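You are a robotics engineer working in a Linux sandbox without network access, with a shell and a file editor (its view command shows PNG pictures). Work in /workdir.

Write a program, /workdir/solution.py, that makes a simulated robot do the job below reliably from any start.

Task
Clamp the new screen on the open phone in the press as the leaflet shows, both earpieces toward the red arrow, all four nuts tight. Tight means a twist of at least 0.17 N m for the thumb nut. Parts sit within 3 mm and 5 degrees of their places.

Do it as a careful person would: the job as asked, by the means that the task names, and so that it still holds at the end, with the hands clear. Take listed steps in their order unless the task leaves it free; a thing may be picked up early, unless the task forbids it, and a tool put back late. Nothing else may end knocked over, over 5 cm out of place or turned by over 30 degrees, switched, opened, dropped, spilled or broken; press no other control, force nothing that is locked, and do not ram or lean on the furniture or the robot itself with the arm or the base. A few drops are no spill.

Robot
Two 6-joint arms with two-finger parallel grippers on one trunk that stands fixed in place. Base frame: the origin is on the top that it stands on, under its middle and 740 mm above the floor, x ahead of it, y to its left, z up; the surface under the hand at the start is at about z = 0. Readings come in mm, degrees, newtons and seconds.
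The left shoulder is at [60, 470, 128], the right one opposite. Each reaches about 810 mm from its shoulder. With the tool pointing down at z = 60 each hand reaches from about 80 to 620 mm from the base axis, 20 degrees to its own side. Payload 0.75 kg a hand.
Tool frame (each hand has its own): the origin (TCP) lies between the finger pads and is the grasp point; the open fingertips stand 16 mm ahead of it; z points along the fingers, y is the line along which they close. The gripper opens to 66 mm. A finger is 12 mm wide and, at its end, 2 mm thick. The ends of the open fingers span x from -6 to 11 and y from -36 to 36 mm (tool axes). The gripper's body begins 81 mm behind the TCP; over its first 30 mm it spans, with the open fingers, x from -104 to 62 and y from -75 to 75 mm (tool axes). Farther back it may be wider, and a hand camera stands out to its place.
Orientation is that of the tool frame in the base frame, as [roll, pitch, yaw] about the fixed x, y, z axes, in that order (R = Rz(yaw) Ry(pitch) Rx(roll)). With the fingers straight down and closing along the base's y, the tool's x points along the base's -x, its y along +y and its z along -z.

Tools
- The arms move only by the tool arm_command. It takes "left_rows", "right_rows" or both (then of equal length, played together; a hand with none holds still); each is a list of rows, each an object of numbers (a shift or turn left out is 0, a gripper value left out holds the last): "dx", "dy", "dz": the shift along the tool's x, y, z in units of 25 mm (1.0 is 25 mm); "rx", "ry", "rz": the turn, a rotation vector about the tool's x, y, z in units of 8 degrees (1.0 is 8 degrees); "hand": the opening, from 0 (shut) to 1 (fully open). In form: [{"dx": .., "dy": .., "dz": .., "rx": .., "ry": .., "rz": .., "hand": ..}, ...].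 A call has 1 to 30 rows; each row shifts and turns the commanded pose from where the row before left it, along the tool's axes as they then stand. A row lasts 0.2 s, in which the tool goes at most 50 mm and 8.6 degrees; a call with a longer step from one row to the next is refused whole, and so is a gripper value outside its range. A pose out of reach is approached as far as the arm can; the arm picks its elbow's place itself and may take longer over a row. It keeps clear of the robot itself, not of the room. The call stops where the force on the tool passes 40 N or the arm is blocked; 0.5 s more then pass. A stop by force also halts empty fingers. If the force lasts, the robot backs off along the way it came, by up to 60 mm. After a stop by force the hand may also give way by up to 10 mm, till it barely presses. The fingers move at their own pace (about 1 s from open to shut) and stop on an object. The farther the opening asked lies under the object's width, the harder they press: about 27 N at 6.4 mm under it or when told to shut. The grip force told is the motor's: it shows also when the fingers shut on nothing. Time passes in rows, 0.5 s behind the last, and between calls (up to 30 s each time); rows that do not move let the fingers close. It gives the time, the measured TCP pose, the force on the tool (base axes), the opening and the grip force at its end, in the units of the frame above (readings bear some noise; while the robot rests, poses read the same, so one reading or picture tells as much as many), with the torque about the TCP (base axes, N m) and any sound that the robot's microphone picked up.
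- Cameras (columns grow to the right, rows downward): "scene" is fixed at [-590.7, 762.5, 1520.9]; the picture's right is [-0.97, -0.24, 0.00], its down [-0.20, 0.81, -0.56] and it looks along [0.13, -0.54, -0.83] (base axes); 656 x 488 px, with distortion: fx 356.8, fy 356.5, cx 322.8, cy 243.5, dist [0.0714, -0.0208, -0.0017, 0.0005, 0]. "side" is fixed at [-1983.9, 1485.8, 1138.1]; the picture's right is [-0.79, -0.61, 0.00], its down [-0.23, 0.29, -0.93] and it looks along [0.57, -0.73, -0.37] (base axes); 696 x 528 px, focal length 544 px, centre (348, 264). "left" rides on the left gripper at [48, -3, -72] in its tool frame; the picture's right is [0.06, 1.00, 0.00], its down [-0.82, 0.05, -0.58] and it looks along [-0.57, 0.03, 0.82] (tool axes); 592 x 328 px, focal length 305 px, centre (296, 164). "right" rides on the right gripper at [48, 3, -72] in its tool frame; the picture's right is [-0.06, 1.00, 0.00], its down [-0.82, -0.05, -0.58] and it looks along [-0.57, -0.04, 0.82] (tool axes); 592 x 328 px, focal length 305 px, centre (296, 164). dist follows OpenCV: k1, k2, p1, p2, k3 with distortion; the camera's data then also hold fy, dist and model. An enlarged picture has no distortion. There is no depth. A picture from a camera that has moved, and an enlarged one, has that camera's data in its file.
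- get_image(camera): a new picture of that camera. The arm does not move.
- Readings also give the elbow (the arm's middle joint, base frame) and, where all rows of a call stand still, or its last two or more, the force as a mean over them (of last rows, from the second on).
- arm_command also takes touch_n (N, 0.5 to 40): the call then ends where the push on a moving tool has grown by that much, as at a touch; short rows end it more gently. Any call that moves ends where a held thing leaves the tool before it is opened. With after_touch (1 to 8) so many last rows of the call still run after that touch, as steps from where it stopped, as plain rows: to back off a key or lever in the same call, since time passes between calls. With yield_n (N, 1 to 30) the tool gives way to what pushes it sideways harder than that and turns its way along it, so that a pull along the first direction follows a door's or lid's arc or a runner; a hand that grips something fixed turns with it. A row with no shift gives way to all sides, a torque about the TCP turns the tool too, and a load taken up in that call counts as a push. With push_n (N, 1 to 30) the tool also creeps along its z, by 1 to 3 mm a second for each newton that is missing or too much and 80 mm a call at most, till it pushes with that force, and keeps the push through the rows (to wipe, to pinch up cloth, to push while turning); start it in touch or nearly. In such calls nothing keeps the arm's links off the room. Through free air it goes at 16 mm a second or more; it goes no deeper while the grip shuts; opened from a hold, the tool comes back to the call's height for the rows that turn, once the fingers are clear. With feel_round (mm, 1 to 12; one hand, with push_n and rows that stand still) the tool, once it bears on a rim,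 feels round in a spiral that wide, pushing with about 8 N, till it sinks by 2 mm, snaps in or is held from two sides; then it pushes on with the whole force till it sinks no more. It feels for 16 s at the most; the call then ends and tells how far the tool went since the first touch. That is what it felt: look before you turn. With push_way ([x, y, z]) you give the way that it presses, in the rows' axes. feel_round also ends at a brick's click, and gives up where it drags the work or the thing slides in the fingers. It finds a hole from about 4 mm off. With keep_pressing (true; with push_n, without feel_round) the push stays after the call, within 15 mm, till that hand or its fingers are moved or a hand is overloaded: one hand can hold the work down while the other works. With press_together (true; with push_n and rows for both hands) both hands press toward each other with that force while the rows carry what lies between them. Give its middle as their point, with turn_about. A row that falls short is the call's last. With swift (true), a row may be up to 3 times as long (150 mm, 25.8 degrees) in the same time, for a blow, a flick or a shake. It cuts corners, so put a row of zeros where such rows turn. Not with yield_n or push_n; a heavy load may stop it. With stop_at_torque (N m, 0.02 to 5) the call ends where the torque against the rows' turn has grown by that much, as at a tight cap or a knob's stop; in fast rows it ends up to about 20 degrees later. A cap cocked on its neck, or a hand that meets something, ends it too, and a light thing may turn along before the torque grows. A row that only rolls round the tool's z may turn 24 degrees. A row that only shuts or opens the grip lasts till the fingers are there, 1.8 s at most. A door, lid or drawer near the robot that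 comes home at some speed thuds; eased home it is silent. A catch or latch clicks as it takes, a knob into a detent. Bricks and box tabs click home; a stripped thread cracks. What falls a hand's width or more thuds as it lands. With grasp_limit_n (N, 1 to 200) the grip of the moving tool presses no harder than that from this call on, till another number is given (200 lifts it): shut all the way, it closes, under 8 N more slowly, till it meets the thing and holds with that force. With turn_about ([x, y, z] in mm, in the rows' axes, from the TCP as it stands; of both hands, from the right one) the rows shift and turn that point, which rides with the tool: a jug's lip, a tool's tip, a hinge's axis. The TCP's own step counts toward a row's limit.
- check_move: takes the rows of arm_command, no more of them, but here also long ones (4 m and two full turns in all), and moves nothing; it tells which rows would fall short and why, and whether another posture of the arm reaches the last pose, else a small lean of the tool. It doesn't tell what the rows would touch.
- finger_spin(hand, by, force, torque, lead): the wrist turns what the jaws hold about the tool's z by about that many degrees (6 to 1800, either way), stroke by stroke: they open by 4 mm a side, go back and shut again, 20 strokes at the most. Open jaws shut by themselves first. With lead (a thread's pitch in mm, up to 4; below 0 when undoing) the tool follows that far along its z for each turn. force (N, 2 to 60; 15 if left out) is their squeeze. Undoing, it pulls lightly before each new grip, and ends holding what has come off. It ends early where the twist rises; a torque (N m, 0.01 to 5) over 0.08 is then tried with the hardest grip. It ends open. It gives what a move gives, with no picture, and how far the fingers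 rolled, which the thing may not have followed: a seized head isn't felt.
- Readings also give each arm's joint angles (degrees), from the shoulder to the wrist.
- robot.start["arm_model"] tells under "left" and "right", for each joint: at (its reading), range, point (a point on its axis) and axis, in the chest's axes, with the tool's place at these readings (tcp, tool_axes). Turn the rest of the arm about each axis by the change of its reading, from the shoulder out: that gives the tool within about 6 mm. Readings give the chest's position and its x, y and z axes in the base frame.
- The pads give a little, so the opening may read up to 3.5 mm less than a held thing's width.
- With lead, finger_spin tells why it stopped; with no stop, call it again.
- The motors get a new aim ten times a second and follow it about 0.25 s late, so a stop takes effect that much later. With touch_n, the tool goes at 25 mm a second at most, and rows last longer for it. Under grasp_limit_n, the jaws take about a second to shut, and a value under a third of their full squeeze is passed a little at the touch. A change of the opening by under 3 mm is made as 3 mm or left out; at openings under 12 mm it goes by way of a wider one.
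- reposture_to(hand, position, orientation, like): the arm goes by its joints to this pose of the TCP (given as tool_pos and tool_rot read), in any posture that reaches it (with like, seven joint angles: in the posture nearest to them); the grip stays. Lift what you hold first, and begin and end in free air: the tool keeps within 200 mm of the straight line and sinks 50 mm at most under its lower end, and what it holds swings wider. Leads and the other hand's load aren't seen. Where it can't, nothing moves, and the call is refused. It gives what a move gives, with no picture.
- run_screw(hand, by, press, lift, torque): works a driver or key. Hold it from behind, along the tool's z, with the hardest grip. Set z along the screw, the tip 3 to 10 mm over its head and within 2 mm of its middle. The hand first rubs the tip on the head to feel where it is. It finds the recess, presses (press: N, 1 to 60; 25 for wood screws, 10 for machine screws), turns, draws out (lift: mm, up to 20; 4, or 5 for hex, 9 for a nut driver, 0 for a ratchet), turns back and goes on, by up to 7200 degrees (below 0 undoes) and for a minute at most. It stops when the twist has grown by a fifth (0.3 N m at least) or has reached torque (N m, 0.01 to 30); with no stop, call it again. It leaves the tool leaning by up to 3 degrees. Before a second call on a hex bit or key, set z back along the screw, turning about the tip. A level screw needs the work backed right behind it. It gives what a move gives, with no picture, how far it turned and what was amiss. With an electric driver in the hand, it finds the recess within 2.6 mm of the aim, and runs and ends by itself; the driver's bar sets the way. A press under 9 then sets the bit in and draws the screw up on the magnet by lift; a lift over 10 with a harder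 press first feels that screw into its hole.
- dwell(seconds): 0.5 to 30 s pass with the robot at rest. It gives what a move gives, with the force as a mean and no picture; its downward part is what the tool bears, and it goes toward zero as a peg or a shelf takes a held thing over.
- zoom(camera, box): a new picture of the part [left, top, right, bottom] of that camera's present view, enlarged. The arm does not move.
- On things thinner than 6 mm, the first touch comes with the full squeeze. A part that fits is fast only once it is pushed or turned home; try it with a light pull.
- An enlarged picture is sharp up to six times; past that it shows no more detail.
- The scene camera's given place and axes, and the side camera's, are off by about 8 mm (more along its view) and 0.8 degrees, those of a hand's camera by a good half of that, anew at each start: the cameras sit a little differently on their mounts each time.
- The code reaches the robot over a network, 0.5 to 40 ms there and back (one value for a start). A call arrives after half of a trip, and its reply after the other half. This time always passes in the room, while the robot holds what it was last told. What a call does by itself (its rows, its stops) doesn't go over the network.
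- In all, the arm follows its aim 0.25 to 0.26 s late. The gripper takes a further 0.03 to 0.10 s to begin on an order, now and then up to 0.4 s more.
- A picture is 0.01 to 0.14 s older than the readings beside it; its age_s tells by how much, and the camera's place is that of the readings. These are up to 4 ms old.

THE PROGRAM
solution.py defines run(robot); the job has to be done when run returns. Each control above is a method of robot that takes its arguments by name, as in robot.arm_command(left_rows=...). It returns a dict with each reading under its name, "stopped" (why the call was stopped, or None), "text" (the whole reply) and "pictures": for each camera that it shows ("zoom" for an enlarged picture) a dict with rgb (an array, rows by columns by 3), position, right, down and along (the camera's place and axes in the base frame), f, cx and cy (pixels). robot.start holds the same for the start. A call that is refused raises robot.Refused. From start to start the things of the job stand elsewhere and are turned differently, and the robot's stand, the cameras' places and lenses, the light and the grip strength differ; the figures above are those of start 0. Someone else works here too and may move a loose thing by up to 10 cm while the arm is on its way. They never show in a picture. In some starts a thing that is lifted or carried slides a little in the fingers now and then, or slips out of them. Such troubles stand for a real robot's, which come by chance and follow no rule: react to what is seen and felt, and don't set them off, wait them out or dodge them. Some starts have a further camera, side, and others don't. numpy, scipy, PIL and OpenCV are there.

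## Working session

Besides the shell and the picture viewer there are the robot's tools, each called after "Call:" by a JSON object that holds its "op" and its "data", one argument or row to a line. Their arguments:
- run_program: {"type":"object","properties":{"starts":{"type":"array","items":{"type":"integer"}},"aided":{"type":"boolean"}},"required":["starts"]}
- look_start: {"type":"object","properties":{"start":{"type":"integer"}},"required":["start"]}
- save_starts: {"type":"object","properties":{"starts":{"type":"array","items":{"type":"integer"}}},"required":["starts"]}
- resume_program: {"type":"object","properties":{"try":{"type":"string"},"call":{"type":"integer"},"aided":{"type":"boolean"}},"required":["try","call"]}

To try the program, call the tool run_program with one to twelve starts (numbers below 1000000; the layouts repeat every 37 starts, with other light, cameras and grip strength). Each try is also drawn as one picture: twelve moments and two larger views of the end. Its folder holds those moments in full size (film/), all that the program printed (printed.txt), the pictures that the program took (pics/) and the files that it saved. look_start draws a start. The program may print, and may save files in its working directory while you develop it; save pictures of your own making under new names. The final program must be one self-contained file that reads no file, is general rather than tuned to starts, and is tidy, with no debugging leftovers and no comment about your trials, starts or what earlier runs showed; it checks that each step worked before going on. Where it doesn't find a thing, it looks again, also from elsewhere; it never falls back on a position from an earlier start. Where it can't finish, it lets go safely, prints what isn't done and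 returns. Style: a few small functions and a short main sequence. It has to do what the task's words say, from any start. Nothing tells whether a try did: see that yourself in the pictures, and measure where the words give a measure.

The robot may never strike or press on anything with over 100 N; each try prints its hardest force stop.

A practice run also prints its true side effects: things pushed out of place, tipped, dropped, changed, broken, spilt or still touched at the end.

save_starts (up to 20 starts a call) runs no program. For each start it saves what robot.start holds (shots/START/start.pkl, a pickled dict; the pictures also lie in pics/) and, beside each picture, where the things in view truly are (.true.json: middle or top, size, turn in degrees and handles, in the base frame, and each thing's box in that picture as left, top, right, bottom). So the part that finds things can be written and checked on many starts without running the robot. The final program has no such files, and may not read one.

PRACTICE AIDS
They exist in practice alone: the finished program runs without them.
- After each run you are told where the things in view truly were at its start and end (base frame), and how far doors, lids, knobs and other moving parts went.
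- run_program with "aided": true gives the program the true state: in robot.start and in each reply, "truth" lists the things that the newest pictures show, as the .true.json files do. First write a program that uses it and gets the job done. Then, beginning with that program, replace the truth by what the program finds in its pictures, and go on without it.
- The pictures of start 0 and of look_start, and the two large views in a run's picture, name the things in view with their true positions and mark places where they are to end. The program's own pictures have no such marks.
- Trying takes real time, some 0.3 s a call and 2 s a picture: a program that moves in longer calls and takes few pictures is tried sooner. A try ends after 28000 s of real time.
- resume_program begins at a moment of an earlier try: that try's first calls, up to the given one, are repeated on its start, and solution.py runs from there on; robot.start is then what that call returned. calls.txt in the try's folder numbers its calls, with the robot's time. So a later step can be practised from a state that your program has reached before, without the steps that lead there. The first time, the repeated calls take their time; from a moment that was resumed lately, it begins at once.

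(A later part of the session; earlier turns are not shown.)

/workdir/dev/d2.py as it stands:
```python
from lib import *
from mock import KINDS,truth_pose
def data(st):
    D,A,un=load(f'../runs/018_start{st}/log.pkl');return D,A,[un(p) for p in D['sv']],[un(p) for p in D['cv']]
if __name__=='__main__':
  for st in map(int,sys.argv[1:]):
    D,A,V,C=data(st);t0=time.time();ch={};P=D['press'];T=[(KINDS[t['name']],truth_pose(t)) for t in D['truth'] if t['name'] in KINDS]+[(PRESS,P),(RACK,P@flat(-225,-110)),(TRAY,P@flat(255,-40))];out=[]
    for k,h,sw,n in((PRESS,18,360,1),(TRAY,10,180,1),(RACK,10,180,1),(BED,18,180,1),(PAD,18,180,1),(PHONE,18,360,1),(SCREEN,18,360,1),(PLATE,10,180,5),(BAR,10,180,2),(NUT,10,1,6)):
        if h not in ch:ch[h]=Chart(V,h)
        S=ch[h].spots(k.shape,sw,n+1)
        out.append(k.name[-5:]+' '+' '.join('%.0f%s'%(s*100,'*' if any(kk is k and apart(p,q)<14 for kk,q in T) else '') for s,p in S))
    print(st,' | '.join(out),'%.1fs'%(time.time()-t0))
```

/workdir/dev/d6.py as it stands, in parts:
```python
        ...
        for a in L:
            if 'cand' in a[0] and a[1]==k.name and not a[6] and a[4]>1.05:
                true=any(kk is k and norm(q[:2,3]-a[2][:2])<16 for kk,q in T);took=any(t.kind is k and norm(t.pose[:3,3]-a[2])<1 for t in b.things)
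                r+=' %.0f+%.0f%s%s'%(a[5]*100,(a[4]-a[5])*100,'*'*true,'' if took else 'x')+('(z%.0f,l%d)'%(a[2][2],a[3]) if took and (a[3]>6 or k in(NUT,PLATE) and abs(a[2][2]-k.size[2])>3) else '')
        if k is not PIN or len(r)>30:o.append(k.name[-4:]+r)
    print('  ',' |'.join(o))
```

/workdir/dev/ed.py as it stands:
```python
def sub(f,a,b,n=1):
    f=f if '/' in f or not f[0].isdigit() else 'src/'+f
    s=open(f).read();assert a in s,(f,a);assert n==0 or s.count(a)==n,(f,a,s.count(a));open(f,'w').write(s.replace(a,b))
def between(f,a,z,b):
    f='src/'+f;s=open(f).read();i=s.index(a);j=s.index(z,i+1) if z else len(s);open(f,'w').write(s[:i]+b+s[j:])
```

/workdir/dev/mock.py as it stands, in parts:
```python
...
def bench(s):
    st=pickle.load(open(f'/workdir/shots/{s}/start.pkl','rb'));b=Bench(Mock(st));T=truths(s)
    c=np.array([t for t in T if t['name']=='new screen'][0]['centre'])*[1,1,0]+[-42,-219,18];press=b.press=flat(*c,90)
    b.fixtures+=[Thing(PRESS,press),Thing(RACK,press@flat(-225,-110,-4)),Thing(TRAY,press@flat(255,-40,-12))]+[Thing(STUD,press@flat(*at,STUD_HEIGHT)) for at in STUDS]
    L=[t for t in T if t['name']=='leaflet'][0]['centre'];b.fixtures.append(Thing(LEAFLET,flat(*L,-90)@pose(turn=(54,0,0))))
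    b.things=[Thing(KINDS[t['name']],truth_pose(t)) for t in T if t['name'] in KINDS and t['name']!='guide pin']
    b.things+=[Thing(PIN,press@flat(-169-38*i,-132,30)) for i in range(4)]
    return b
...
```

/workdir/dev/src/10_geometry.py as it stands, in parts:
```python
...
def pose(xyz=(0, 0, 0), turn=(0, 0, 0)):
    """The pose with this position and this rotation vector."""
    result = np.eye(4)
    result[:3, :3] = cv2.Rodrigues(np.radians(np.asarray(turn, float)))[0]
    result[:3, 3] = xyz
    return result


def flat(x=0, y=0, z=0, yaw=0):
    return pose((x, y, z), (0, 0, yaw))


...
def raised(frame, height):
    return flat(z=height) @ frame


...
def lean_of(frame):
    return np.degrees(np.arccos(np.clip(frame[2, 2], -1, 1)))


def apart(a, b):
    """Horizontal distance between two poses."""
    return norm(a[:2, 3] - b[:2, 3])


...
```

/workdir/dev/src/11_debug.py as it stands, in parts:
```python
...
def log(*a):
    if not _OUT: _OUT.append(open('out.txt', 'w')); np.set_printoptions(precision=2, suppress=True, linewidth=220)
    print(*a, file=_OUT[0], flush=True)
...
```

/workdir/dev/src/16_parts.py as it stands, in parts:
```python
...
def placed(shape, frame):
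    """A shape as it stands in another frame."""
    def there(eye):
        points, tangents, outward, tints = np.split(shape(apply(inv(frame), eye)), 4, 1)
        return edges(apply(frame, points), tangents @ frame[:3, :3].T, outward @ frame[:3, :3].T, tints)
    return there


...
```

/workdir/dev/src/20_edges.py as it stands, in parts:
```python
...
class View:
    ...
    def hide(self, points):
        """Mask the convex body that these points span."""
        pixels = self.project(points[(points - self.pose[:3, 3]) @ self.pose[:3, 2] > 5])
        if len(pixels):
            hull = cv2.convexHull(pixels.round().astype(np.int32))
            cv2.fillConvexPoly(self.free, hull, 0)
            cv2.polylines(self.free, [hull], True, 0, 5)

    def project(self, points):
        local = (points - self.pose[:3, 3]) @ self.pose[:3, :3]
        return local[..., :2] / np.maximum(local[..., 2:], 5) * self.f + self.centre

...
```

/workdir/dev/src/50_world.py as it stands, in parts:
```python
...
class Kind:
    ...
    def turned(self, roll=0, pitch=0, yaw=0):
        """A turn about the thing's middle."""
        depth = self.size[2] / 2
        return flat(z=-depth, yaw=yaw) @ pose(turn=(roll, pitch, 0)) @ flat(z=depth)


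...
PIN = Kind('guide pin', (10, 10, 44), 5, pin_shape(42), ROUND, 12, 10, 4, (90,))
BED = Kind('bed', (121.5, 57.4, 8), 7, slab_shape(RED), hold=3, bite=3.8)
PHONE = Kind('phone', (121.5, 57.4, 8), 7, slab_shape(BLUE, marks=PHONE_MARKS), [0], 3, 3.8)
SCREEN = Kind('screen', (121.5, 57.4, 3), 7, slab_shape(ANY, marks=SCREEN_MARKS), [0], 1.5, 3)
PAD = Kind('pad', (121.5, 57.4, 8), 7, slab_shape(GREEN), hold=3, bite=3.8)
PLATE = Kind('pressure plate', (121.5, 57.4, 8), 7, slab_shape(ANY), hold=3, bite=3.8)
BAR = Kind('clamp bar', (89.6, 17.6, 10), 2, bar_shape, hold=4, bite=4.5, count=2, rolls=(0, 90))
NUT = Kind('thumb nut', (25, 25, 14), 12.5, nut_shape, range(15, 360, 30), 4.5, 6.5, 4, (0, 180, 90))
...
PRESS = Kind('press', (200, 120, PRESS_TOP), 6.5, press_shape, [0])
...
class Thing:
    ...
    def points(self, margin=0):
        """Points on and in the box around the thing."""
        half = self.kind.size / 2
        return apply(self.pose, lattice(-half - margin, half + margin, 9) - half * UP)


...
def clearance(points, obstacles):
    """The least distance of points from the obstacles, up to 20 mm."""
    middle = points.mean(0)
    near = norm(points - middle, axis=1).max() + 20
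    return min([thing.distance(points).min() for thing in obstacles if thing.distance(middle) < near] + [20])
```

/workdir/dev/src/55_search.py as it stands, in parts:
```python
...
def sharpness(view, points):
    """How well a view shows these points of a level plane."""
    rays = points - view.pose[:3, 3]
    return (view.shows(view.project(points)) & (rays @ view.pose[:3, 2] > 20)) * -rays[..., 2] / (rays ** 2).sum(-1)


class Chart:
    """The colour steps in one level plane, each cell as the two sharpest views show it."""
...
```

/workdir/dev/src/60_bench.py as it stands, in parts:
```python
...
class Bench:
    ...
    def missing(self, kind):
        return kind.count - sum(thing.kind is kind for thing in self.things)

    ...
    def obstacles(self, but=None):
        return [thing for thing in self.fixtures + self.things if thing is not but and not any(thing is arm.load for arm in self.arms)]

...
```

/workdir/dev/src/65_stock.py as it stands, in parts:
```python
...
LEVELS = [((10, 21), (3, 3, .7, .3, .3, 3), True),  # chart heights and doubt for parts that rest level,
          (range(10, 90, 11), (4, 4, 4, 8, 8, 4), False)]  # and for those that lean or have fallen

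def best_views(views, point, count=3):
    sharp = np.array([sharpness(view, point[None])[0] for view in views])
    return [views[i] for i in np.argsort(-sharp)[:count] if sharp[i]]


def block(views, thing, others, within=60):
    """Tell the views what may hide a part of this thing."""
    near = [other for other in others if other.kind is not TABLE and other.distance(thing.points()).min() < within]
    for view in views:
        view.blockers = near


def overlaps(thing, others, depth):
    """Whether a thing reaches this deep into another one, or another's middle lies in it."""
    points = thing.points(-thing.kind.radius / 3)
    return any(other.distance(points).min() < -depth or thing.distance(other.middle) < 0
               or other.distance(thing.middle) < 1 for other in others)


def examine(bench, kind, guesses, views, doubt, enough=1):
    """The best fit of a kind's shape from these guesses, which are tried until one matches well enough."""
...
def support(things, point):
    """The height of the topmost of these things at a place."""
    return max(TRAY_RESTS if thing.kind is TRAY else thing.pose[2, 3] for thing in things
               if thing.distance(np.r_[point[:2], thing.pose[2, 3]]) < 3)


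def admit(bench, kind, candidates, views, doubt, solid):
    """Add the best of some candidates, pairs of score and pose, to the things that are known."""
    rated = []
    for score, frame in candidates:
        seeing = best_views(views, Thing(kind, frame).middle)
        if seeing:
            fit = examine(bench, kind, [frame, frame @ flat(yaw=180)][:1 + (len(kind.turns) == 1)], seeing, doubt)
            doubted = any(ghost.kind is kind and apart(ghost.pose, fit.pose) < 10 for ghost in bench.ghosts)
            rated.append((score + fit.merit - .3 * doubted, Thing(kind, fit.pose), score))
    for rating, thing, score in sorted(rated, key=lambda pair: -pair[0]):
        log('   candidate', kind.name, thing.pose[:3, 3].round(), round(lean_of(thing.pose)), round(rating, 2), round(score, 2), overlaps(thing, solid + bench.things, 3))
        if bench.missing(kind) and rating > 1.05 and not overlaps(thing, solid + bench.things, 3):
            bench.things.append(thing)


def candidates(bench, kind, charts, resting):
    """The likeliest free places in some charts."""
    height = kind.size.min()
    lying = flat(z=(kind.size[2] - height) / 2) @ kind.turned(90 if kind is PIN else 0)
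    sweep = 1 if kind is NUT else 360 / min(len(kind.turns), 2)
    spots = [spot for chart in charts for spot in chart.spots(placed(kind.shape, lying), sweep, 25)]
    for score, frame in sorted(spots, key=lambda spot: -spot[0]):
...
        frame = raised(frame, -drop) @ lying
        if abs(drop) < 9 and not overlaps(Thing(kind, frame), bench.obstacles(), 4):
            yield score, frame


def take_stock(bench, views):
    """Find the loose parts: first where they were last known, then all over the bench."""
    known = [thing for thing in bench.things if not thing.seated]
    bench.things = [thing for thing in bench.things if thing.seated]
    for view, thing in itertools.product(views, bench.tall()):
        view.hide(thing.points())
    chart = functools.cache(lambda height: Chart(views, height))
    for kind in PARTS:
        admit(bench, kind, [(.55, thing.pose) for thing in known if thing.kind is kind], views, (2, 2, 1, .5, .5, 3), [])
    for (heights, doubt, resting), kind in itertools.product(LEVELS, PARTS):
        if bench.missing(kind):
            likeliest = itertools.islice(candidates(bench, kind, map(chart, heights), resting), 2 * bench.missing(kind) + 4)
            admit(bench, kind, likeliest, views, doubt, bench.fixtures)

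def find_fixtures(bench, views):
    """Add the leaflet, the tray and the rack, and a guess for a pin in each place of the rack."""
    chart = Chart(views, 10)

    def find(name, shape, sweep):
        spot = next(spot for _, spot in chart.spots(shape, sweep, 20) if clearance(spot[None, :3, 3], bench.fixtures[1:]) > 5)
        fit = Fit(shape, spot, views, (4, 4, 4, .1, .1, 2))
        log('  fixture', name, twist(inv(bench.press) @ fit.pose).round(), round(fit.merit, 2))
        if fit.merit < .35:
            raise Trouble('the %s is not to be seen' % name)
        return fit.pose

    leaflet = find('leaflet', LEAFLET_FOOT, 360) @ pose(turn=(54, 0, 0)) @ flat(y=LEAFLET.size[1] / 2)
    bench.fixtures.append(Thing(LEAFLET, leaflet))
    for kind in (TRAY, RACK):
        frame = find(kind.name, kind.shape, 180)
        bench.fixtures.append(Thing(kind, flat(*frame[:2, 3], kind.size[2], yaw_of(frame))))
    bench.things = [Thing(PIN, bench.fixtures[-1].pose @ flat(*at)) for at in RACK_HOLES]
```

View /workdir/pics/a.png

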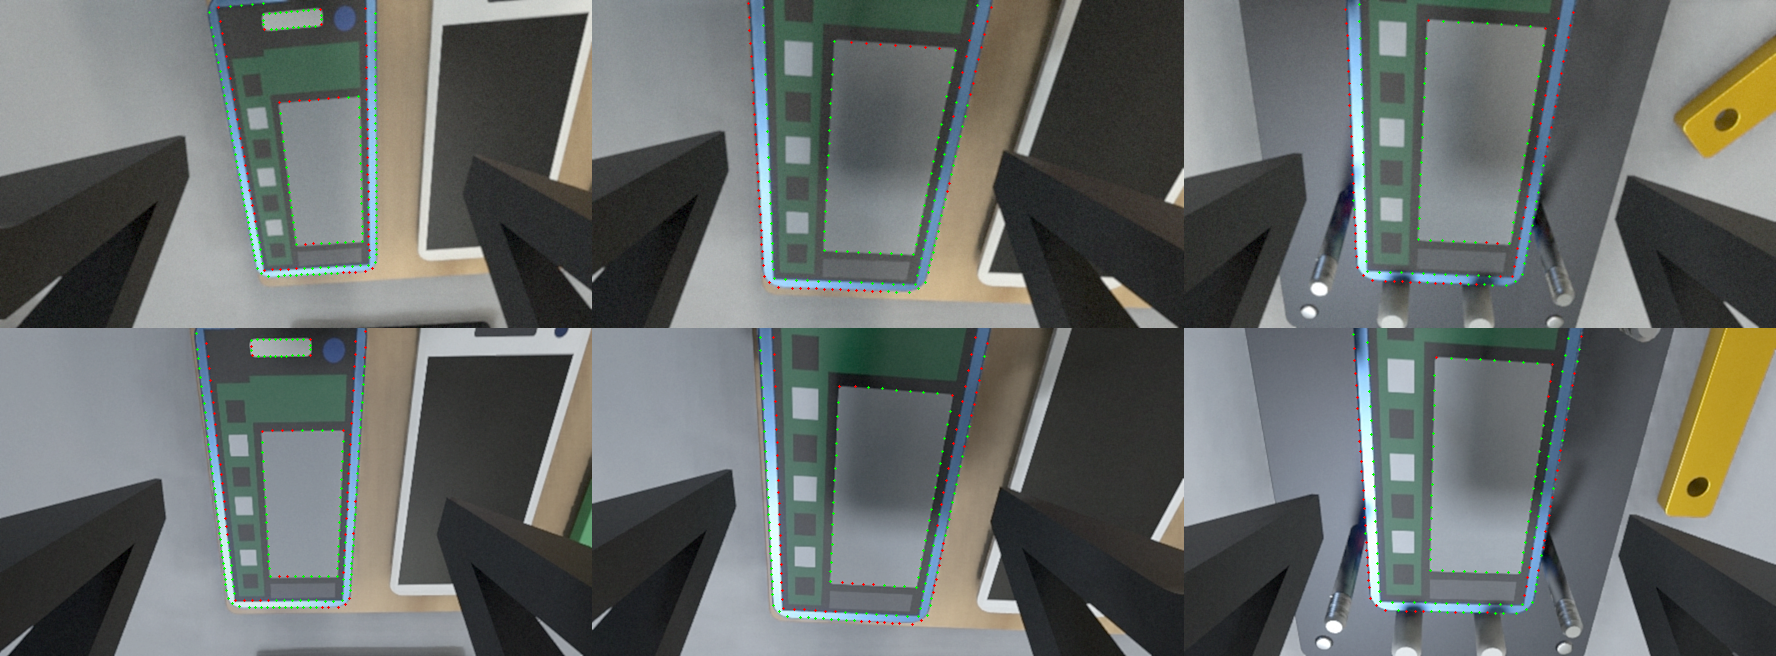

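```bash
cd /workdir/dev; python - <<'E'
from ed import *
between('65_stock.py','def best_views','def block','''def best_views(bench, views, point):
    """The three views that show a point best."""
    sharp, tall = np.array([sharpness(view, point[None])[0] for view in views]), bench.tall()
    seeing = (views[i] for i in np.argsort(-sharp) if sharp[i])
    return list(itertools.islice((view for view in seeing if clearance(np.linspace(point, view.pose[:3, 3], 40), tall) > 0), 3))


''')
between('65_stock.py','def admit','def find_fixtures','''def admit(bench, kind, candidates, views, doubt, solid):
    """Add the best of some candidates, pairs of score and pose, to the things that are known."""
    rated = []
    for score, frame in candidates:
        seeing = best_views(bench, views, Thing(kind, frame).middle)
        if seeing:
            fit = examine(bench, kind, [frame, frame @ flat(yaw=180)][:1 + (len(kind.turns) == 1)], seeing, doubt)
            doubts = sum(ghost.kind is kind and apart(ghost.pose, fit.pose) < 10 for ghost in bench.ghosts)
            rated.append((score + fit.merit - .2 * doubts, Thing(kind, fit.pose), score))
        if len(rated) > 2 * kind.count + 3:
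            break
    for rating, thing, score in sorted(rated, key=lambda pair: -pair[0]):
        log('   candidate', kind.name, thing.pose[:3, 3].round(), round(lean_of(thing.pose)), round(rating, 2), round(score, 2), overlaps(thing, solid + bench.things, 3))
        if bench.missing(kind) and rating > (1.1 if kind is NUT else 1.25) and not overlaps(thing, solid + bench.things, 3):
            bench.things.append(thing)


def candidates(bench, kind, charts, resting):
    """The likeliest free places in some charts."""
    height = kind.size.min()
    lying = flat(z=(kind.size[2] - height) / 2) @ kind.turned(90 if kind is PIN else 0)
    sweep = 1 if kind is NUT else 360 / min(len(kind.turns), 2)
    spots = [spot for chart in charts for spot in chart.spots(placed(kind.shape, lying), sweep, 50)]
    for score, frame in sorted(spots, key=lambda spot: -spot[0]):
        drop = frame[2, 3] - height - support(bench.obstacles() if kind is NUT else bench.fixtures, frame[:3, 3]) if resting else 0
        frame = raised(frame, -drop) @ lying
        if abs(drop) < 9 and not overlaps(Thing(kind, frame), bench.obstacles(), 4):
            yield score, frame


def take_stock(bench, views):
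    """Find the loose parts: first where they were last known, then all over the bench."""
    known = [thing for thing in bench.things if not thing.seated] + bench.hints
    bench.things = [thing for thing in bench.things if thing.seated]
    chart = functools.cache(lambda height: Chart(views, height))
    for kind in PARTS:
        admit(bench, kind, [(.7, thing.pose) for thing in known if thing.kind is kind], views, (2, 2, 1, .5, .5, 3), [])
    for (heights, doubt, resting), kind in itertools.product(LEVELS, PARTS):
        if bench.missing(kind):
            admit(bench, kind, candidates(bench, kind, map(chart, heights), resting), views, doubt, bench.fixtures)


''')
sub('65_stock.py','bench.things = [Thing(PIN, bench','bench.hints = [Thing(PIN, bench')
sub('50_world.py',"PARTS = [PIN, BED, PHONE, SCREEN, PAD, BAR, PLATE, NUT]","PARTS = [BED, PHONE, SCREEN, PAD, BAR, PLATE, NUT, PIN]")
sub('20_edges.py','''        pixels = self.project(points[(points - self.pose[:3, 3]) @ self.pose[:3, 2] > 5])
        if len(pixels):
            hull = cv2.convexHull(pixels.round().astype(np.int32))
            cv2.fillConvexPoly(self.free, hull, 0)
            cv2.polylines(self.free, [hull], True, 0, 5)
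''','''        hull = cv2.convexHull(self.project(points).round().astype(np.int32))
        cv2.fillConvexPoly(self.free, hull, 0)
        cv2.polylines(self.free, [hull], True, 0, 5)
''')
sub('./d6.py',"a[4]>1.05","a[4]>1.1");sub('./d6.py',"len(r)>30","'(' in r or 'x' in r")
E
(python d6.py 0 5 7 8  > /tmp/o1 &  python d6.py 13 15 17 19 > /tmp/o2; wait; cat /tmp/o1 /tmp/o2 )
```

```text
== 0 24s [(0, 0.72), (255, 0.64), (-225, 0.83)] missing []
   bed 85+86* |hone 83+91* 59+59x |reen 90+98* |pad 86+94* | bar 79+83* 87+71* |late 87+96* 59+59x 71+44x | nut 80+96* 84+91* 80+91* 75+39*
== 5 22s [(0, 0.64), (256, 0.59), (-225, 0.88)] missing []
   bed 86+86* |hone 81+79* |reen 90+88* |pad 86+92* | bar 92+97* 92+95* |late 73+79* 60+52x 63+48x | nut 84+87* 72+93* 70+80* 72+48*
== 7 20s [(-75, 0.77), (255, 0.7), (-225, 0.88)] missing []
   bed 81+70* |hone 89+85* |reen 93+98* |pad 80+91* | bar 91+97* 92+94* 56+64x 57+62x |late 86+98* | nut 83+95* 81+95* 78+92* 76+87*(z28,l0) 69+54x
== 8 23s [(-1, 0.6), (255, 0.61), (-226, 0.88)] missing []
   bed 85+83* |hone 89+97* |reen 91+89* |pad 80+69* | bar 91+98* 91+95* |late 84+98* 59+52x | nut 83+92 72+95* 77+80 71+79* 65+48x
== 13 25s [(-21, 0.73), (255, 0.66), (-225, 0.88)] missing []
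   bed 85+92* |hone 84+96* |reen 92+98* |pad 81+92* | bar 92+99* 92+91* |late 75+83* | nut 82+93* 80+94* 65+91*(z23,l0) 81+65*
== 15 22s [(1, 0.7), (255, 0.47), (-224, 0.88)] missing []
   bed 86+84* |hone 78+91* |reen 90+99* |pad 86+96* | bar 92+80* 86+68* |late 71+91* | nut 85+92* 72+93* 76+89* 76+88*
== 17 21s [(3, 0.62), (255, 0.71), (-225, 0.95)] missing []
   bed 84+88* |hone 81+86* 58+57x |reen 91+99* |pad 86+91* | bar 90+96* 90+88* |late 68+70* 59+60x | nut 81+96* 82+92* 81+92* 70+79*
== 19 22s [(-11, 0.73), (255, 0.77), (-225, 0.89)] missing []
   bed 87+80* 55+57x |hone 89+93* |reen 92+98* |pad 80+93* | bar 88+98* 91+86* |late 91+98* 68+64x 61+62x 61+55x | nut 87+96 87+95 87+94 57+74
```

```bash
cd /workdir/runs; grep -h "STOP" 016_*/out.txt | cut -c1-230 | sort | uniq -c | sort -rn | head -12; grep -h "^DONE" 016_start{6,8,16,19}/out.txt | cut -c1-90 | awk '{printf "%s ; ", $0; if(NR%2==0)print ""}'; grep -v "hover\|sink\|refit" 017_start12/out.txt | cut -c1-150 | awk 'NR<=48'
```

```text
      1 STOP stopped in row 3 (right hand): the force on the tool passed its limit at 40 N (the readings are from after the stop); the commanded pose is now the measured one right joints allow a turn about the tool's z of: [150.0, -190.0]
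      1 JUMP STOP stopped (right hand): the held thing left the tool; the commanded pose is now the measured one stopped (right hand): the held thing left the tool; the commanded pose is now the measured one
DONE guide pin True [-0.4  -0.3  -0.19 -0.32 -0.42 -0.01] 167.8 ; DONE guide pin True [ 0.34  0.12 -0.35 -0.61 -0.24 -0.11] 212.3 ; 
DONE guide pin True [ 0.17  0.1  -0.27 -0.35 -0.15 -0.21] 264.1 ; DONE guide pin True [ 0.13 -0.3   0.16 -0.83 -0.44 -0.39] 308.4 ; 
DONE bed True [ 0.8  -0.95 -0.13 -0.06 -0.11 -0.1 ] 374.4 ; DONE phone True [-0.84 -0.59  0.06  0.67 -0.18 -0.02] 428.5 ; 
DONE screen True [ 1.22 -0.54  0.3  -0.09 -0.33 -0.09] 482.3 ; DONE pad True [ 1.53 -0.79 -0.07 -0.03 -0.23 -0.13] 539.1 ; 
DONE clamp bar True [-0.54 -0.38 -7.02  0.11  1.31  0.18] 612.7 ; DONE clamp bar True [ 0.03 -0.82 -7.37  0.16 -0.37 -0.07] 655.0 ; 
DONE thumb nut False [  0.48  -2.66  27.91  -2.77  -0.14 -64.69] 948.1 ; DONE thumb nut False [   9.05    7.14   -9.66   -2.09    5.07 -172.73] 1383.7 ; 
DONE thumb nut False [   1.45    0.36   42.9    -0.41   -1.83 -144.68] 1611.4 ; DONE guide pin True [-0.25 -0.79 -0.49 -0.85  0.3  -0.19] 173.4 ; 
DONE guide pin True [ 0.18 -0.12  0.27 -0.21  0.08 -0.21] 222.7 ; DONE guide pin True [ 0.2   0.12 -0.06 -0.05  0.11 -0.28] 265.4 ; 
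DONE guide pin True [ 0.19  0.07  0.22 -0.41 -0.17 -0.24] 305.3 ; DONE bed False [-1.99 -0.93 19.97 -0.11 -2.13  0.33] 363.8 ; 
DONE phone True [-1.1  -0.69  0.19  0.67 -0.82 -0.05] 421.5 ; DONE screen True [ 0.   -0.75  0.22 -0.06 -0.13  0.07] 481.4 ; 
DONE pad True [ 2.21 -0.48 -0.25 -0.03 -0.25  0.05] 542.5 ; DONE guide pin True [ 0.53  0.07  0.18 -0.15 -0.25 -0.11] 163.3 ; 
DONE guide pin True [-0.13 -0.43  0.07 -0.24 -0.12 -0.09] 208.4 ; DONE guide pin True [ 0.44 -0.07  0.29 -0.02  0.02 -0.1 ] 255.2 ; 
DONE guide pin True [ 0.18 -0.49 -0.17 -0.49 -0.34  0.06] 305.1 ; DONE bed True [ 0.47 -0.7   0.05  0.05 -0.32 -0.09] 366.5 ; 
DONE phone True [ 0.43 -0.68  0.2   0.73 -0.3   0.13] 410.5 ; DONE screen True [-0.4  -0.87  0.31 -0.05 -0.29 -0.01] 458.3 ; 
DONE pad True [ 2.28 -0.78 -0.46  0.08 -0.16 -0.36] 500.9 ; DONE pressure plate True [ 0.76  0.4  -2.34 -0.23 -0.63 -0.03] 552.1 ; 
DONE clamp bar True [-1.43  0.45  1.64  0.29 -0.17 -0.11] 599.5 ; DONE thumb nut False [ -1.44  -1.03  -7.58   2.89   6.5  175.91] 896.9 ; 
DONE thumb nut True [  -0.49    0.24    4.76    1.46    0.08 -167.54] 1151.1 ; DONE thumb nut False [  5.39  -1.1   -5.1    1.47   4.65 177.21] 1368.9 ; 
DONE guide pin True [ 0.28 -0.4  -0.54 -0.8   0.03  0.34] 165.7 ; DONE guide pin True [ 0.36  0.16 -0.36 -0.86 -0.06 -0.02] 212.2 ; 
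DONE guide pin True [ 0.33 -0.16  0.03 -0.35 -0.17  0.13] 255.0 ; DONE guide pin True [ 0.24 -0.13 -0.05 -0.22 -0.09  0.15] 297.6 ; 
DONE bed True [ 0.21 -0.76 -0.19 -0.01 -0.48  0.01] 385.5 ; DONE phone True [-1.39 -0.34  0.15 -0.07 -1.63  0.27] 501.4 ; 
DONE screen True [ 0.05 -0.75 -0.06  0.09 -0.16 -0.06] 601.8 ; DONE pad True [ 2.53 -0.51 -0.21  0.01 -0.38 -0.  ] 668.7 ; 
DONE pressure plate True [-2.26 -0.06 -2.12 -0.06  0.3  -0.01] 741.6 ; DONE clamp bar True [ 1.54  0.72  2.13 -0.81 -0.01  0.65] 786.4 ; 
  shut 22.8 [-0.83  0.85  0.4 ]
  hold [-0.81 -0.06  0.56  0.44  0.86  0.49] 0.83 40 opening 22.8
   start q6 -1 tq 0.06 pos [-0.12  0.83  7.34] op 22.3 F [3.0, 8.6, 14.9] 731.3 
   stroke 166 q6 164 tq 0.02 pos [ 0.67 -1.01  6.33] op 22.3 F [3.4, 10.7, 11.7] 734.0 
   regrip q6 -135 tq -0.06 pos [1.62 1.91 5.7 ] op 24.0 F [-3.5, -7.1, 0.1] 739.7 
   stroke 465 q6 164 tq -0.04 pos [-0.79  1.27  5.54] op 23.8 F [0.7, 0.4, -0.1] 743.6 
   regrip q6 -135 tq 0.08 pos [1.89 2.75 2.68] op 22.3 F [-0.8, 3.1, -0.5] 749.6 
   stroke 764 q6 164 tq -0.12 pos [-1.3   2.25  2.5 ] op 22.3 F [-1.0, -3.3, -0.7] 754.4 
   regrip q6 -135 tq 0.02 pos [0.82 0.13 2.54] op 23.8 F [-4.7, -14.0, 0.5] 760.0 
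   stroke 1063 q6 165 tq -0.1 pos [-0.15  0.22  1.98] op 23.7 F [-1.7, -10.6, -0.4] 764.4 
   regrip q6 -135 tq 0.04 pos [1.34 1.33 3.13] op 23.2 F [2.8, 17.3, 0.1] 770.1 
   stroke 1363 q6 165 tq -0.12 pos [-0.82  2.18  3.2 ] op 22.3 F [2.6, 8.3, 1.1] 775.2 
   regrip q6 -135 tq -0.01 pos [-0.25 -1.4   0.82] op 23.6 F [-4.0, -10.0, 0.1] 780.9 
   stroke 1662 q6 164 tq 0.01 pos [ 0.99 -1.39  0.14] op 23.2 F [-3.9, -12.4, 1.2] 786.0 
   regrip q6 -135 tq -0.01 pos [2.08 3.16 1.62] op 22.8 F [-0.3, 6.8, -0.9] 791.7 
   stroke 1962 q6 165 tq -0.09 pos [-1.41  3.    1.79] op 22.3 F [2.8, 11.6, 0.0] 796.5 
   regrip q6 -135 tq 0.03 pos [ 0.22 -0.54  0.52] op 23.8 F [-2.6, -10.3, 2.1] 802.2 
   stroke 2261 q6 165 tq -0.07 pos [ 0.26 -0.62 -0.49] op 23.7 F [-1.2, -7.1, 0.7] 807.4 
   regrip q6 -135 tq 0.04 pos [1.45 1.49 1.75] op 22.3 F [2.0, 13.3, -0.7] 813.5 
   stroke 2448 q6 51 tq 0.06 pos [ 0.26 -0.04  1.86] op 22.6 F [-2.2, -2.5, 5.6] 817.7 stopped in row 9 (right hand): the torque grew by the amount as
   regrip q6 -159 tq 0.02 pos [ 0.39  0.47 -0.17] op 23.2 F [-5.4, -16.4, -0.3] 822.5 
   creep q6 -153 tq -0.04 pos [ 0.47  0.28 -0.17] op 22.9 F [-1.5, -4.8, 3.3] 823.2 
   creep q6 -147 tq -0.02 pos [ 0.48  0.06 -0.27] op 22.6 F [-0.7, -0.7, 3.7] 824.0 
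   creep q6 -141 tq -0.05 pos [ 0.52 -0.04 -0.26] op 22.5 F [-1.7, -0.6, 7.0] 824.7 
   creep q6 -135 tq -0.04 pos [ 0.51 -0.04 -0.37] op 22.3 F [-4.5, -4.0, 11.6] 825.4 
   creep q6 -129 tq -0.03 pos [ 0.49 -0.19 -0.55] op 22.3 F [-3.3, -4.9, 11.1] 826.1 
   creep q6 -123 tq -0.02 pos [ 0.4  -0.23 -0.55] op 22.3 F [-1.2, -0.8, 1.4] 826.8 
   creep q6 -117 tq -0.07 pos [ 0.39 -0.24 -0.66] op 22.3 F [0.5, -0.2, -0.9] 827.5 
   creep q6 -111 tq -0.06 pos [ 0.44 -0.32 -0.66] op 22.3 F [-1.0, -0.7, 0.0] 828.2 
   creep q6 -105 tq -0.09 pos [ 0.43 -0.32 -0.76] op 22.3 F [-2.5, -1.8, 10.7] 828.9 
   creep q6 -99 tq -0.03 pos [ 0.44 -0.32 -0.86] op 22.3 F [-1.6, 0.7, 0.4] 829.6 
   creep q6 -93 tq -0.08 pos [ 0.35 -0.37 -0.96] op 22.3 F [-0.8, -1.7, 0.6] 830.3 
   creep q6 -87 tq -0.08 pos [ 0.35 -0.36 -0.97] op 22.3 F [-1.7, -2.0, 2.9] 831.0 
   creep q6 -82 tq -0.38 pos [ 0.08 -0.5  -1.08] op 22.5 F [-1.8, -5.9, 10.2] 831.8 
   creep q6 -76 tq -0.37 pos [-0.98 -0.46 -0.96] op 23.1 F [-1.7, -6.3, -0.1] 832.5 
   creep q6 -70 tq -0.37 pos [-2.26 -0.41 -1.24] op 23.6 F [-0.2, -3.1, 10.6] 833.2 
   creep q6 -64 tq -0.26 pos [-3.44  0.55 -1.47] op 23.2 F [1.5, 3.6, 8.6] 833.9 
   creep q6 -57 tq -0.2 pos [-4.37  1.65 -1.49] op 22.5 F [0.0, -5.0, 3.3] 834.6 
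   creep q6 -52 tq -0.37 pos [-4.95  2.6  -1.51] op 21.9 F [-1.8, -11.9, 13.0] 835.3 
   creep q6 -46 tq -0.41 pos [-5.71  2.99 -1.93] op 21.9 F [-1.0, -10.3, 5.8] 836.0 
   creep q6 -40 tq -0.34 pos [-6.09  4.18 -1.85] op 21.3 F [-0.7, -7.0, 14.9] 836.7 
   creep q6 -34 tq -0.49 pos [-6.54  5.67 -2.16] op 20.7 F [-2.3, -16.7, 11.7] 837.4 
   creep q6 -28 tq -0.35 pos [-6.33  7.32 -1.98] op 18.9 F [-2.0, -14.0, 5.4] 838.1 
   creep q6 -22 tq -0.3 pos [-5.89  8.45 -2.24] op 17.8 F [-2.3, -9.8, 14.4] 838.8 
   creep q6 -16 tq -0.48 pos [-5.29  9.26 -2.55] op 17.7 F [-4.5, -19.8, 6.2] 839.5 
   creep q6 -11 tq -0.62 pos [-4.73 10.15 -2.93] op 17.6 F [-5.7, -23.3, 6.9] 840.2 
   creep q6 -3 tq -0.2 pos [-3.82 11.79 -2.99] op 16.1 F [-10.4, -31.4, 1.2] 841.0 
   creep q6 3 tq -0.12 pos [-2.26 12.79 -2.96] op 14.1 F [-9.4, -25.4, 16.8] 841.7 
```

```bash
cd /workdir/runs; grep -n "PICK\|gate\|TROUBLE" 016_start19/out.txt | cut -c1-100 | awk '{printf "%s ; ", $0; if(NR%2==0)print ""}' | head -40
```

```text
10:PICK guide pin right 61.3 ; 27:  gate 12 True [ 0.22 -0.64  7.14] ; 
32:PICK guide pin right 165.7 ; 48:  gate 12 True [ 0.18 -1.97  7.37] ; 
53:PICK guide pin right 212.2 ; 68:  gate 12 True [-0.21 -0.29  6.55] ; 
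73:PICK guide pin right 255.0 ; 88:  gate 12 True [-0.12 -0.28  7.43] ; 
93:PICK bed left 115.3 ; 109:  gate 52.4 True [-0.04 -0.78 45.24] ; 
114:  gate 32 True [ 0.29 -1.87 26.45] ; 122:  gate 52.4 True [-1.15 -0.48 45.82] ; 
127:  gate 32 True [-1.36 -1.35 27.45] ; 135:PICK phone left 385.5 ; 
150:  gate 44.4 True [ 1.12  0.11 36.71] ; 154:  gate 24.0 False [-0.99 -0.72 27.33] ; 
163:  gate 44.4 True [ 3.36  0.18 28.99] ; 167:  gate 24.0 True [ 3.13 -0.59 11.85] ; 
175:  gate 44.4 True [-0.21 -0.79 39.98] ; 179:  gate 24.0 False [-0.78 -1.03 32.18] ; 
185:  gate 44.4 True [ 0.21 -0.35 39.74] ; 190:  gate 24.0 True [ 0.38 -0.55 19.81] ; 
196:PICK screen left 501.4 ; 210:  gate 36.4 True [ 1.05 -1.11 30.13] ; 
215:  gate 16.0 True [ 0.73 -0.36 10.09] ; 226:  gate 36.4 True [ 3.87 -1.13 31.23] ; 
234:  gate 36.4 True [ 1.81 -0.91 28.93] ; 239:  gate 16.0 True [ 1.9  -0.64 11.19] ; 
244:PICK pad left 601.8 ; 257:  gate 33.4 True [-0.2  -0.81 27.29] ; 
262:  gate 13.0 False [ 0.83 -1.05  9.45] ; 270:  gate 33.4 True [ 0.76 -0.55 26.03] ; 
275:  gate 13.0 True [1.22 0.15 5.89] ; 279:PICK pressure plate right 303.4 ; 
293:  gate 25.4 True [-0.74 -0.02 20.81] ; 297:  gate 5.0 False [-6.98 -0.55  8.82] ; 
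305:  gate 25.4 True [-1.14  0.45 20.98] ; 310:  gate 5.0 True [-3.11 -0.28 -0.7 ] ; 
314:PICK clamp bar right 741.6 ; 329:  gate 17.4 True [ 0.77 -0.07 10.85] ; 
334:PICK clamp bar right 786.4 ; 338:TROUBLE the clamp bar is not where it was ; 
339:PICK clamp bar right 795.5 ; 341:TROUBLE not seen ; 
342:TROUBLE no plan thumb nut ; 343:TROUBLE no plan thumb nut ; 
344:TROUBLE no plan thumb nut ; 345:TROUBLE no plan thumb nut ; 
346:TROUBLE no plan thumb nut ; 347:TROUBLE no plan thumb nut ; 
348:TROUBLE no plan thumb nut ; 349:TROUBLE no plan thumb nut ; 
```

```bash
cd /workdir/runs; awk '/PICK bed/,/PICK phone/' 016_start8/out.txt | cut -c1-140; sed -n '140,170p' 016_start19/out.txt | cut -c1-140; grep "stroke\|again" 017_start12/out.txt | grep "stopped\|again" | cut -c1-110
```

```text
PICK bed left 117.3
  refit bed [ 4.7  -1.22 -0.64 -0.09 -0.69  0.43] z 21.4 0.96 87
  grip [ -9.56   0.    10.97  25.05  -0.   178.25] 66 [-34.  13. 114.  15.  41. -42.] [-58.  53.  43.  -7.  71.  37.]
  refit bed [ 1.29 -0.08  0.2  -0.09  0.73  0.21] z 21.6 0.92 142
   hover [ 0.79 -0.69  1.7 ] lag [-0.07 -0.1  -0.21  0.11  0.16 -0.21] bias [0. 0. 0. 0. 0. 0.]
   hover [-0.21 -0.3   0.6 ] lag [-0.07 -0.16  0.13  0.12 -0.16 -0.36] bias [-0.07 -0.09 -0.19  0.1   0.15 -0.19]
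   sink 4.6 [-0.   -0.3   0.71] [1.2, -2.0, 6.0]
   sink 0.0 [-0.41 -0.21  0.42] [1.7, -2.1, 6.5]
  shut 54.7 [ 0.39  1.01 -0.45]
  hold [-1.32  0.13  1.81  0.3   0.07 -0.29] 0.98 58 opening 54.7
   hover [-0.08 -1.42  4.06] lag [ 0.06 -0.12 -0.46 -0.41  0.15  0.11] bias [-0.07 -0.17 -0.12  0.1   0.06 -0.19]
   hover [ 0.45  0.24 -0.03] lag [ 0.01 -0.07  0.14  0.09 -0.12  0.17] bias [-0.01 -0.28 -0.53 -0.26  0.2  -0.09]
   sink 3.8 [0.19 0.37 0.04] [3.7, -7.1, 5.7]
   sink 0.0 [-0.32  0.59 -1.53] [3.2, -5.4, 5.5]
  hold [-0.25  0.01  0.14  0.01  0.1  -0.01] 1.0 59 opening 54.7
  gate 52.4 True [-0.26  0.29 46.18]
   sink 12.8 [ 0.01 -0.52  6.31] [6.4, -11.9, 4.2]
   sink 6.4 [ 0.02 -0.59  2.81] [1.2, -3.5, 2.3]
   sink 0.0 [-0.9   0.31 -1.22] [8.9, -14.5, 8.4]
  hold [-0.78  0.03  0.28  0.01  2.35 -0.04] 0.98 60 opening 54.7
  gate 32 True [-1.45 -1.17 28.08]
   sink 23.1 [-0.4   0.07 -1.37] [7.5, -14.1, 7.8]
   sink 17.3 [-0.91  0.89 -3.44] [6.6, -12.2, 8.3]
  refit bed [-0.   -2.48 -1.41 -0.39 -0.13 -0.49] z 44.6 0.32 18
DONE bed False [-1.99 -0.93 19.97 -0.11 -2.13  0.33] 363.8
PICK phone left 363.8
   sink 5.0 [-0.81 -0.34 -0.83] [1.3, -1.8, 7.0]
   sink 0.0 [-0.94 -0.36 -0.24] [-0.3, 0.4, 6.8]
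  shut 57.2 [ 1.79 -0.62  0.44]
  hold [-0.53  0.03  0.2   0.53 -0.66 -0.17] 0.78 138 opening 57.2
   hover [-0.05 -0.4   2.13] lag [-0.03  0.13 -0.67  0.03  0.57  0.01] bias [ 0.01 -0.19 -0.12 -0.19 -0.03 -0.36]
   hover [ 0.56 -0.11 -0.63] lag [-0.01  0.05  0.02  0.15 -0.14 -0.16] bias [-0.02 -0.07 -0.7  -0.16  0.48 -0.34]
   hover [0.11 0.14 0.03] lag [ 0.04 -0.19  0.38 -0.09 -0.32  0.36] bias [-0.02 -0.04 -0.69 -0.08  0.41 -0.43]
   sink 3.7 [-0.85  0.2  -0.46] [0.0, -0.9, 4.1]
   sink 0.0 [-0.01 -0.68  2.6 ] [4.1, -6.9, 5.4]
  hold [-0.02  0.04 -0.01  0.14  0.04 -0.04] 0.77 136 opening 57.2
  gate 44.4 True [ 1.12  0.11 36.71]
   sink 11.8 [-0.89 -0.16 -0.31] [4.5, -8.0, 7.9]
   sink 5.9 [-0.61  0.33 -3.07] [3.2, -6.2, 7.3]
  hold [ 0.36 -0.05 -0.31 -0.69 -6.04 -0.04] 0.77 133 opening 57.2
  gate 24.0 False [-0.99 -0.72 27.33]
  hold [-0.07 -0.03  0.12 -0.2  -1.09 -0.12] 0.69 120 opening 57.2
   hover [ 0.54 -0.82  6.17] lag [ 0.02  0.28 -1.71 -0.05  1.04  0.11] bias [-0.02 -0.17 -0.52 -0.08  0.29 -0.43]
   hover [ 2.27 -0.07  2.71] lag [ 0.15  0.22 -0.92  0.09  0.36  0.25] bias [-0.    0.08 -0.7  -0.13  0.7  -0.33]
   hover [ 0.26 -2.19  6.18] lag [-0.1  -0.92  0.68  0.05 -0.83  0.01] bias [ 0.07  0.19 -0.7  -0.08  0.7  -0.2 ]
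   hover [ 0.15 -0.7   2.36] lag [ 0.   -0.69  0.94 -0.07 -0.74  0.17] bias [ 0.02 -0.27 -0.36 -0.06  0.29 -0.19]
   hover [ 0.45 -0.6   0.75] lag [ 0.06  0.4  -0.92 -0.16  0.43 -0.01] bias [ 0.02 -0.62  0.11 -0.09 -0.08 -0.11]
   sink 0.0 [ 0.09 -0.48  5.95] [6.6, -11.5, 3.8]
  hold [ 0.06  0.03 -0.33  0.25  0.17  0.11] 0.8 138 opening 57.2
  gate 44.4 True [ 3.36  0.18 28.99]
   sink 4.8 [ 0.14 -1.57 11.78] [17.1, -27.1, 5.8]
   sink 0.0 [-0.43 -0.76  7.25] [10.4, -15.4, 4.4]
  hold [-0.51  0.    0.18 -0.15 10.94 -0.11] 0.86 153 opening 57.2
  gate 24.0 True [ 3.13 -0.59 11.85]
  hold [-0.17  0.01  0.19  0.22 -0.13 -0.15] 0.76 136 opening 57.2
   hover [ 0.06 -1.09 -0.58] lag [-0.07  0.5  -0.84  0.09  0.53 -0.45] bias [ 0.02 -0.7   0.15 -0.09 -0.09 -0.11]
   hover [ 0.44  0.38 -2.45] lag [ 0.04  0.12  0.22  0.03 -0.25  0.04] bias [-0.04 -0.25 -0.6  -0.01  0.39 -0.51]
   stroke 2448 q6 51 tq 0.06 pos [ 0.26 -0.04  1.86] op 22.6 F [-2.2, -2.5, 5.6] 817.7 stopped in row 9 (right
   again q6 -7 tq -0.12 pos [ 0.42 -0.65  3.88] op 23.7 F [3.7, 17.9, -0.5] 848.2 
   again q6 -6 tq -0.5 pos [ 0.36 -0.56  3.88] op 23.7 F [0.7, 5.4, -1.7] 848.9 
   again q6 -4 tq -0.42 pos [ 0.37 -0.55  3.97] op 23.8 F [1.0, 4.5, -2.8] 849.6 
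   again q6 -1 tq -0.1 pos [ 0.39 -0.57  3.9 ] op 23.8 F [1.2, 7.7, -3.1] 850.3 
   again q6 1 tq -0.05 pos [ 0.35 -0.53  4.04] op 23.8 F [2.5, 9.6, -2.5] 851.2 
   stroke 2339 q6 -53 tq 0.17 pos [ 3.07  2.91 -2.38] op 22.3 F [1.6, 4.2, 5.3] 973.2 stopped in row 5 (right 
   again q6 8 tq -0.15 pos [-1.33  1.   -0.91] op 23.8 F [-1.7, -5.3, 6.3] 1004.6 
   again q6 10 tq -0.13 pos [-1.32  1.   -1.03] op 23.8 F [-0.7, -4.6, 7.1] 1005.3 
   again q6 12 tq -0.12 pos [-1.32  1.1  -1.02] op 23.7 F [-2.6, -8.5, 6.8] 1006.0 
   again q6 14 tq -0.08 pos [-1.21  1.19 -1.14] op 23.6 F [0.3, -2.0, 0.1] 1006.7 
   again q6 16 tq -0.03 pos [-1.31  1.3  -1.23] op 23.6 F [-0.9, -8.0, 0.6] 1007.4 
   stroke 1119 q6 -83 tq 0.02 pos [-1.26  1.58 -2.82] op 23.4 F [-3.0, -6.9, -1.8] 1097.2 stopped in row 6 (ri
   again q6 8 tq -0.14 pos [ 1.18  0.47 -2.8 ] op 23.7 F [-8.2, -21.2, 0.2] 1126.8 
   again q6 10 tq -0.02 pos [ 1.13  0.38 -2.8 ] op 23.7 F [4.4, 13.5, 10.4] 1127.5 
   again q6 12 tq -0.03 pos [ 1.21  0.33 -2.81] op 23.7 F [6.0, 15.9, 11.6] 1128.2 
   again q6 14 tq -0.03 pos [ 1.16  0.24 -2.81] op 23.7 F [6.3, 18.7, 12.3] 1128.9 
   again q6 16 tq -0.01 pos [ 1.17  0.25 -2.79] op 23.7 F [5.4, 15.7, 11.5] 1129.6 
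   stroke 2142 q6 38 tq 0.1 pos [0.41 0.32 1.28] op 23.7 F [0.9, 2.6, 2.7] 1267.8 stopped in row 16 (right han
   again q6 9 tq -0.23 pos [ 0.81 -1.28  2.04] op 23.7 F [-2.0, -3.4, -0.2] 1298.2 
   again q6 11 tq -0.08 pos [ 0.85 -1.56  2.01] op 23.6 F [2.4, 8.3, 2.3] 1298.9 
   again q6 13 tq -0.15 pos [ 0.9  -1.7   2.13] op 23.4 F [-2.7, -2.5, 0.1] 1299.6 
   again q6 16 tq -0.09 pos [ 0.85 -1.54  2.1 ] op 23.2 F [0.1, -1.3, 0.3] 1300.3 
   again q6 18 tq -0.15 pos [ 0.81 -1.64  2.22] op 22.9 F [-2.3, -4.5, 0.5] 1301.0 
```

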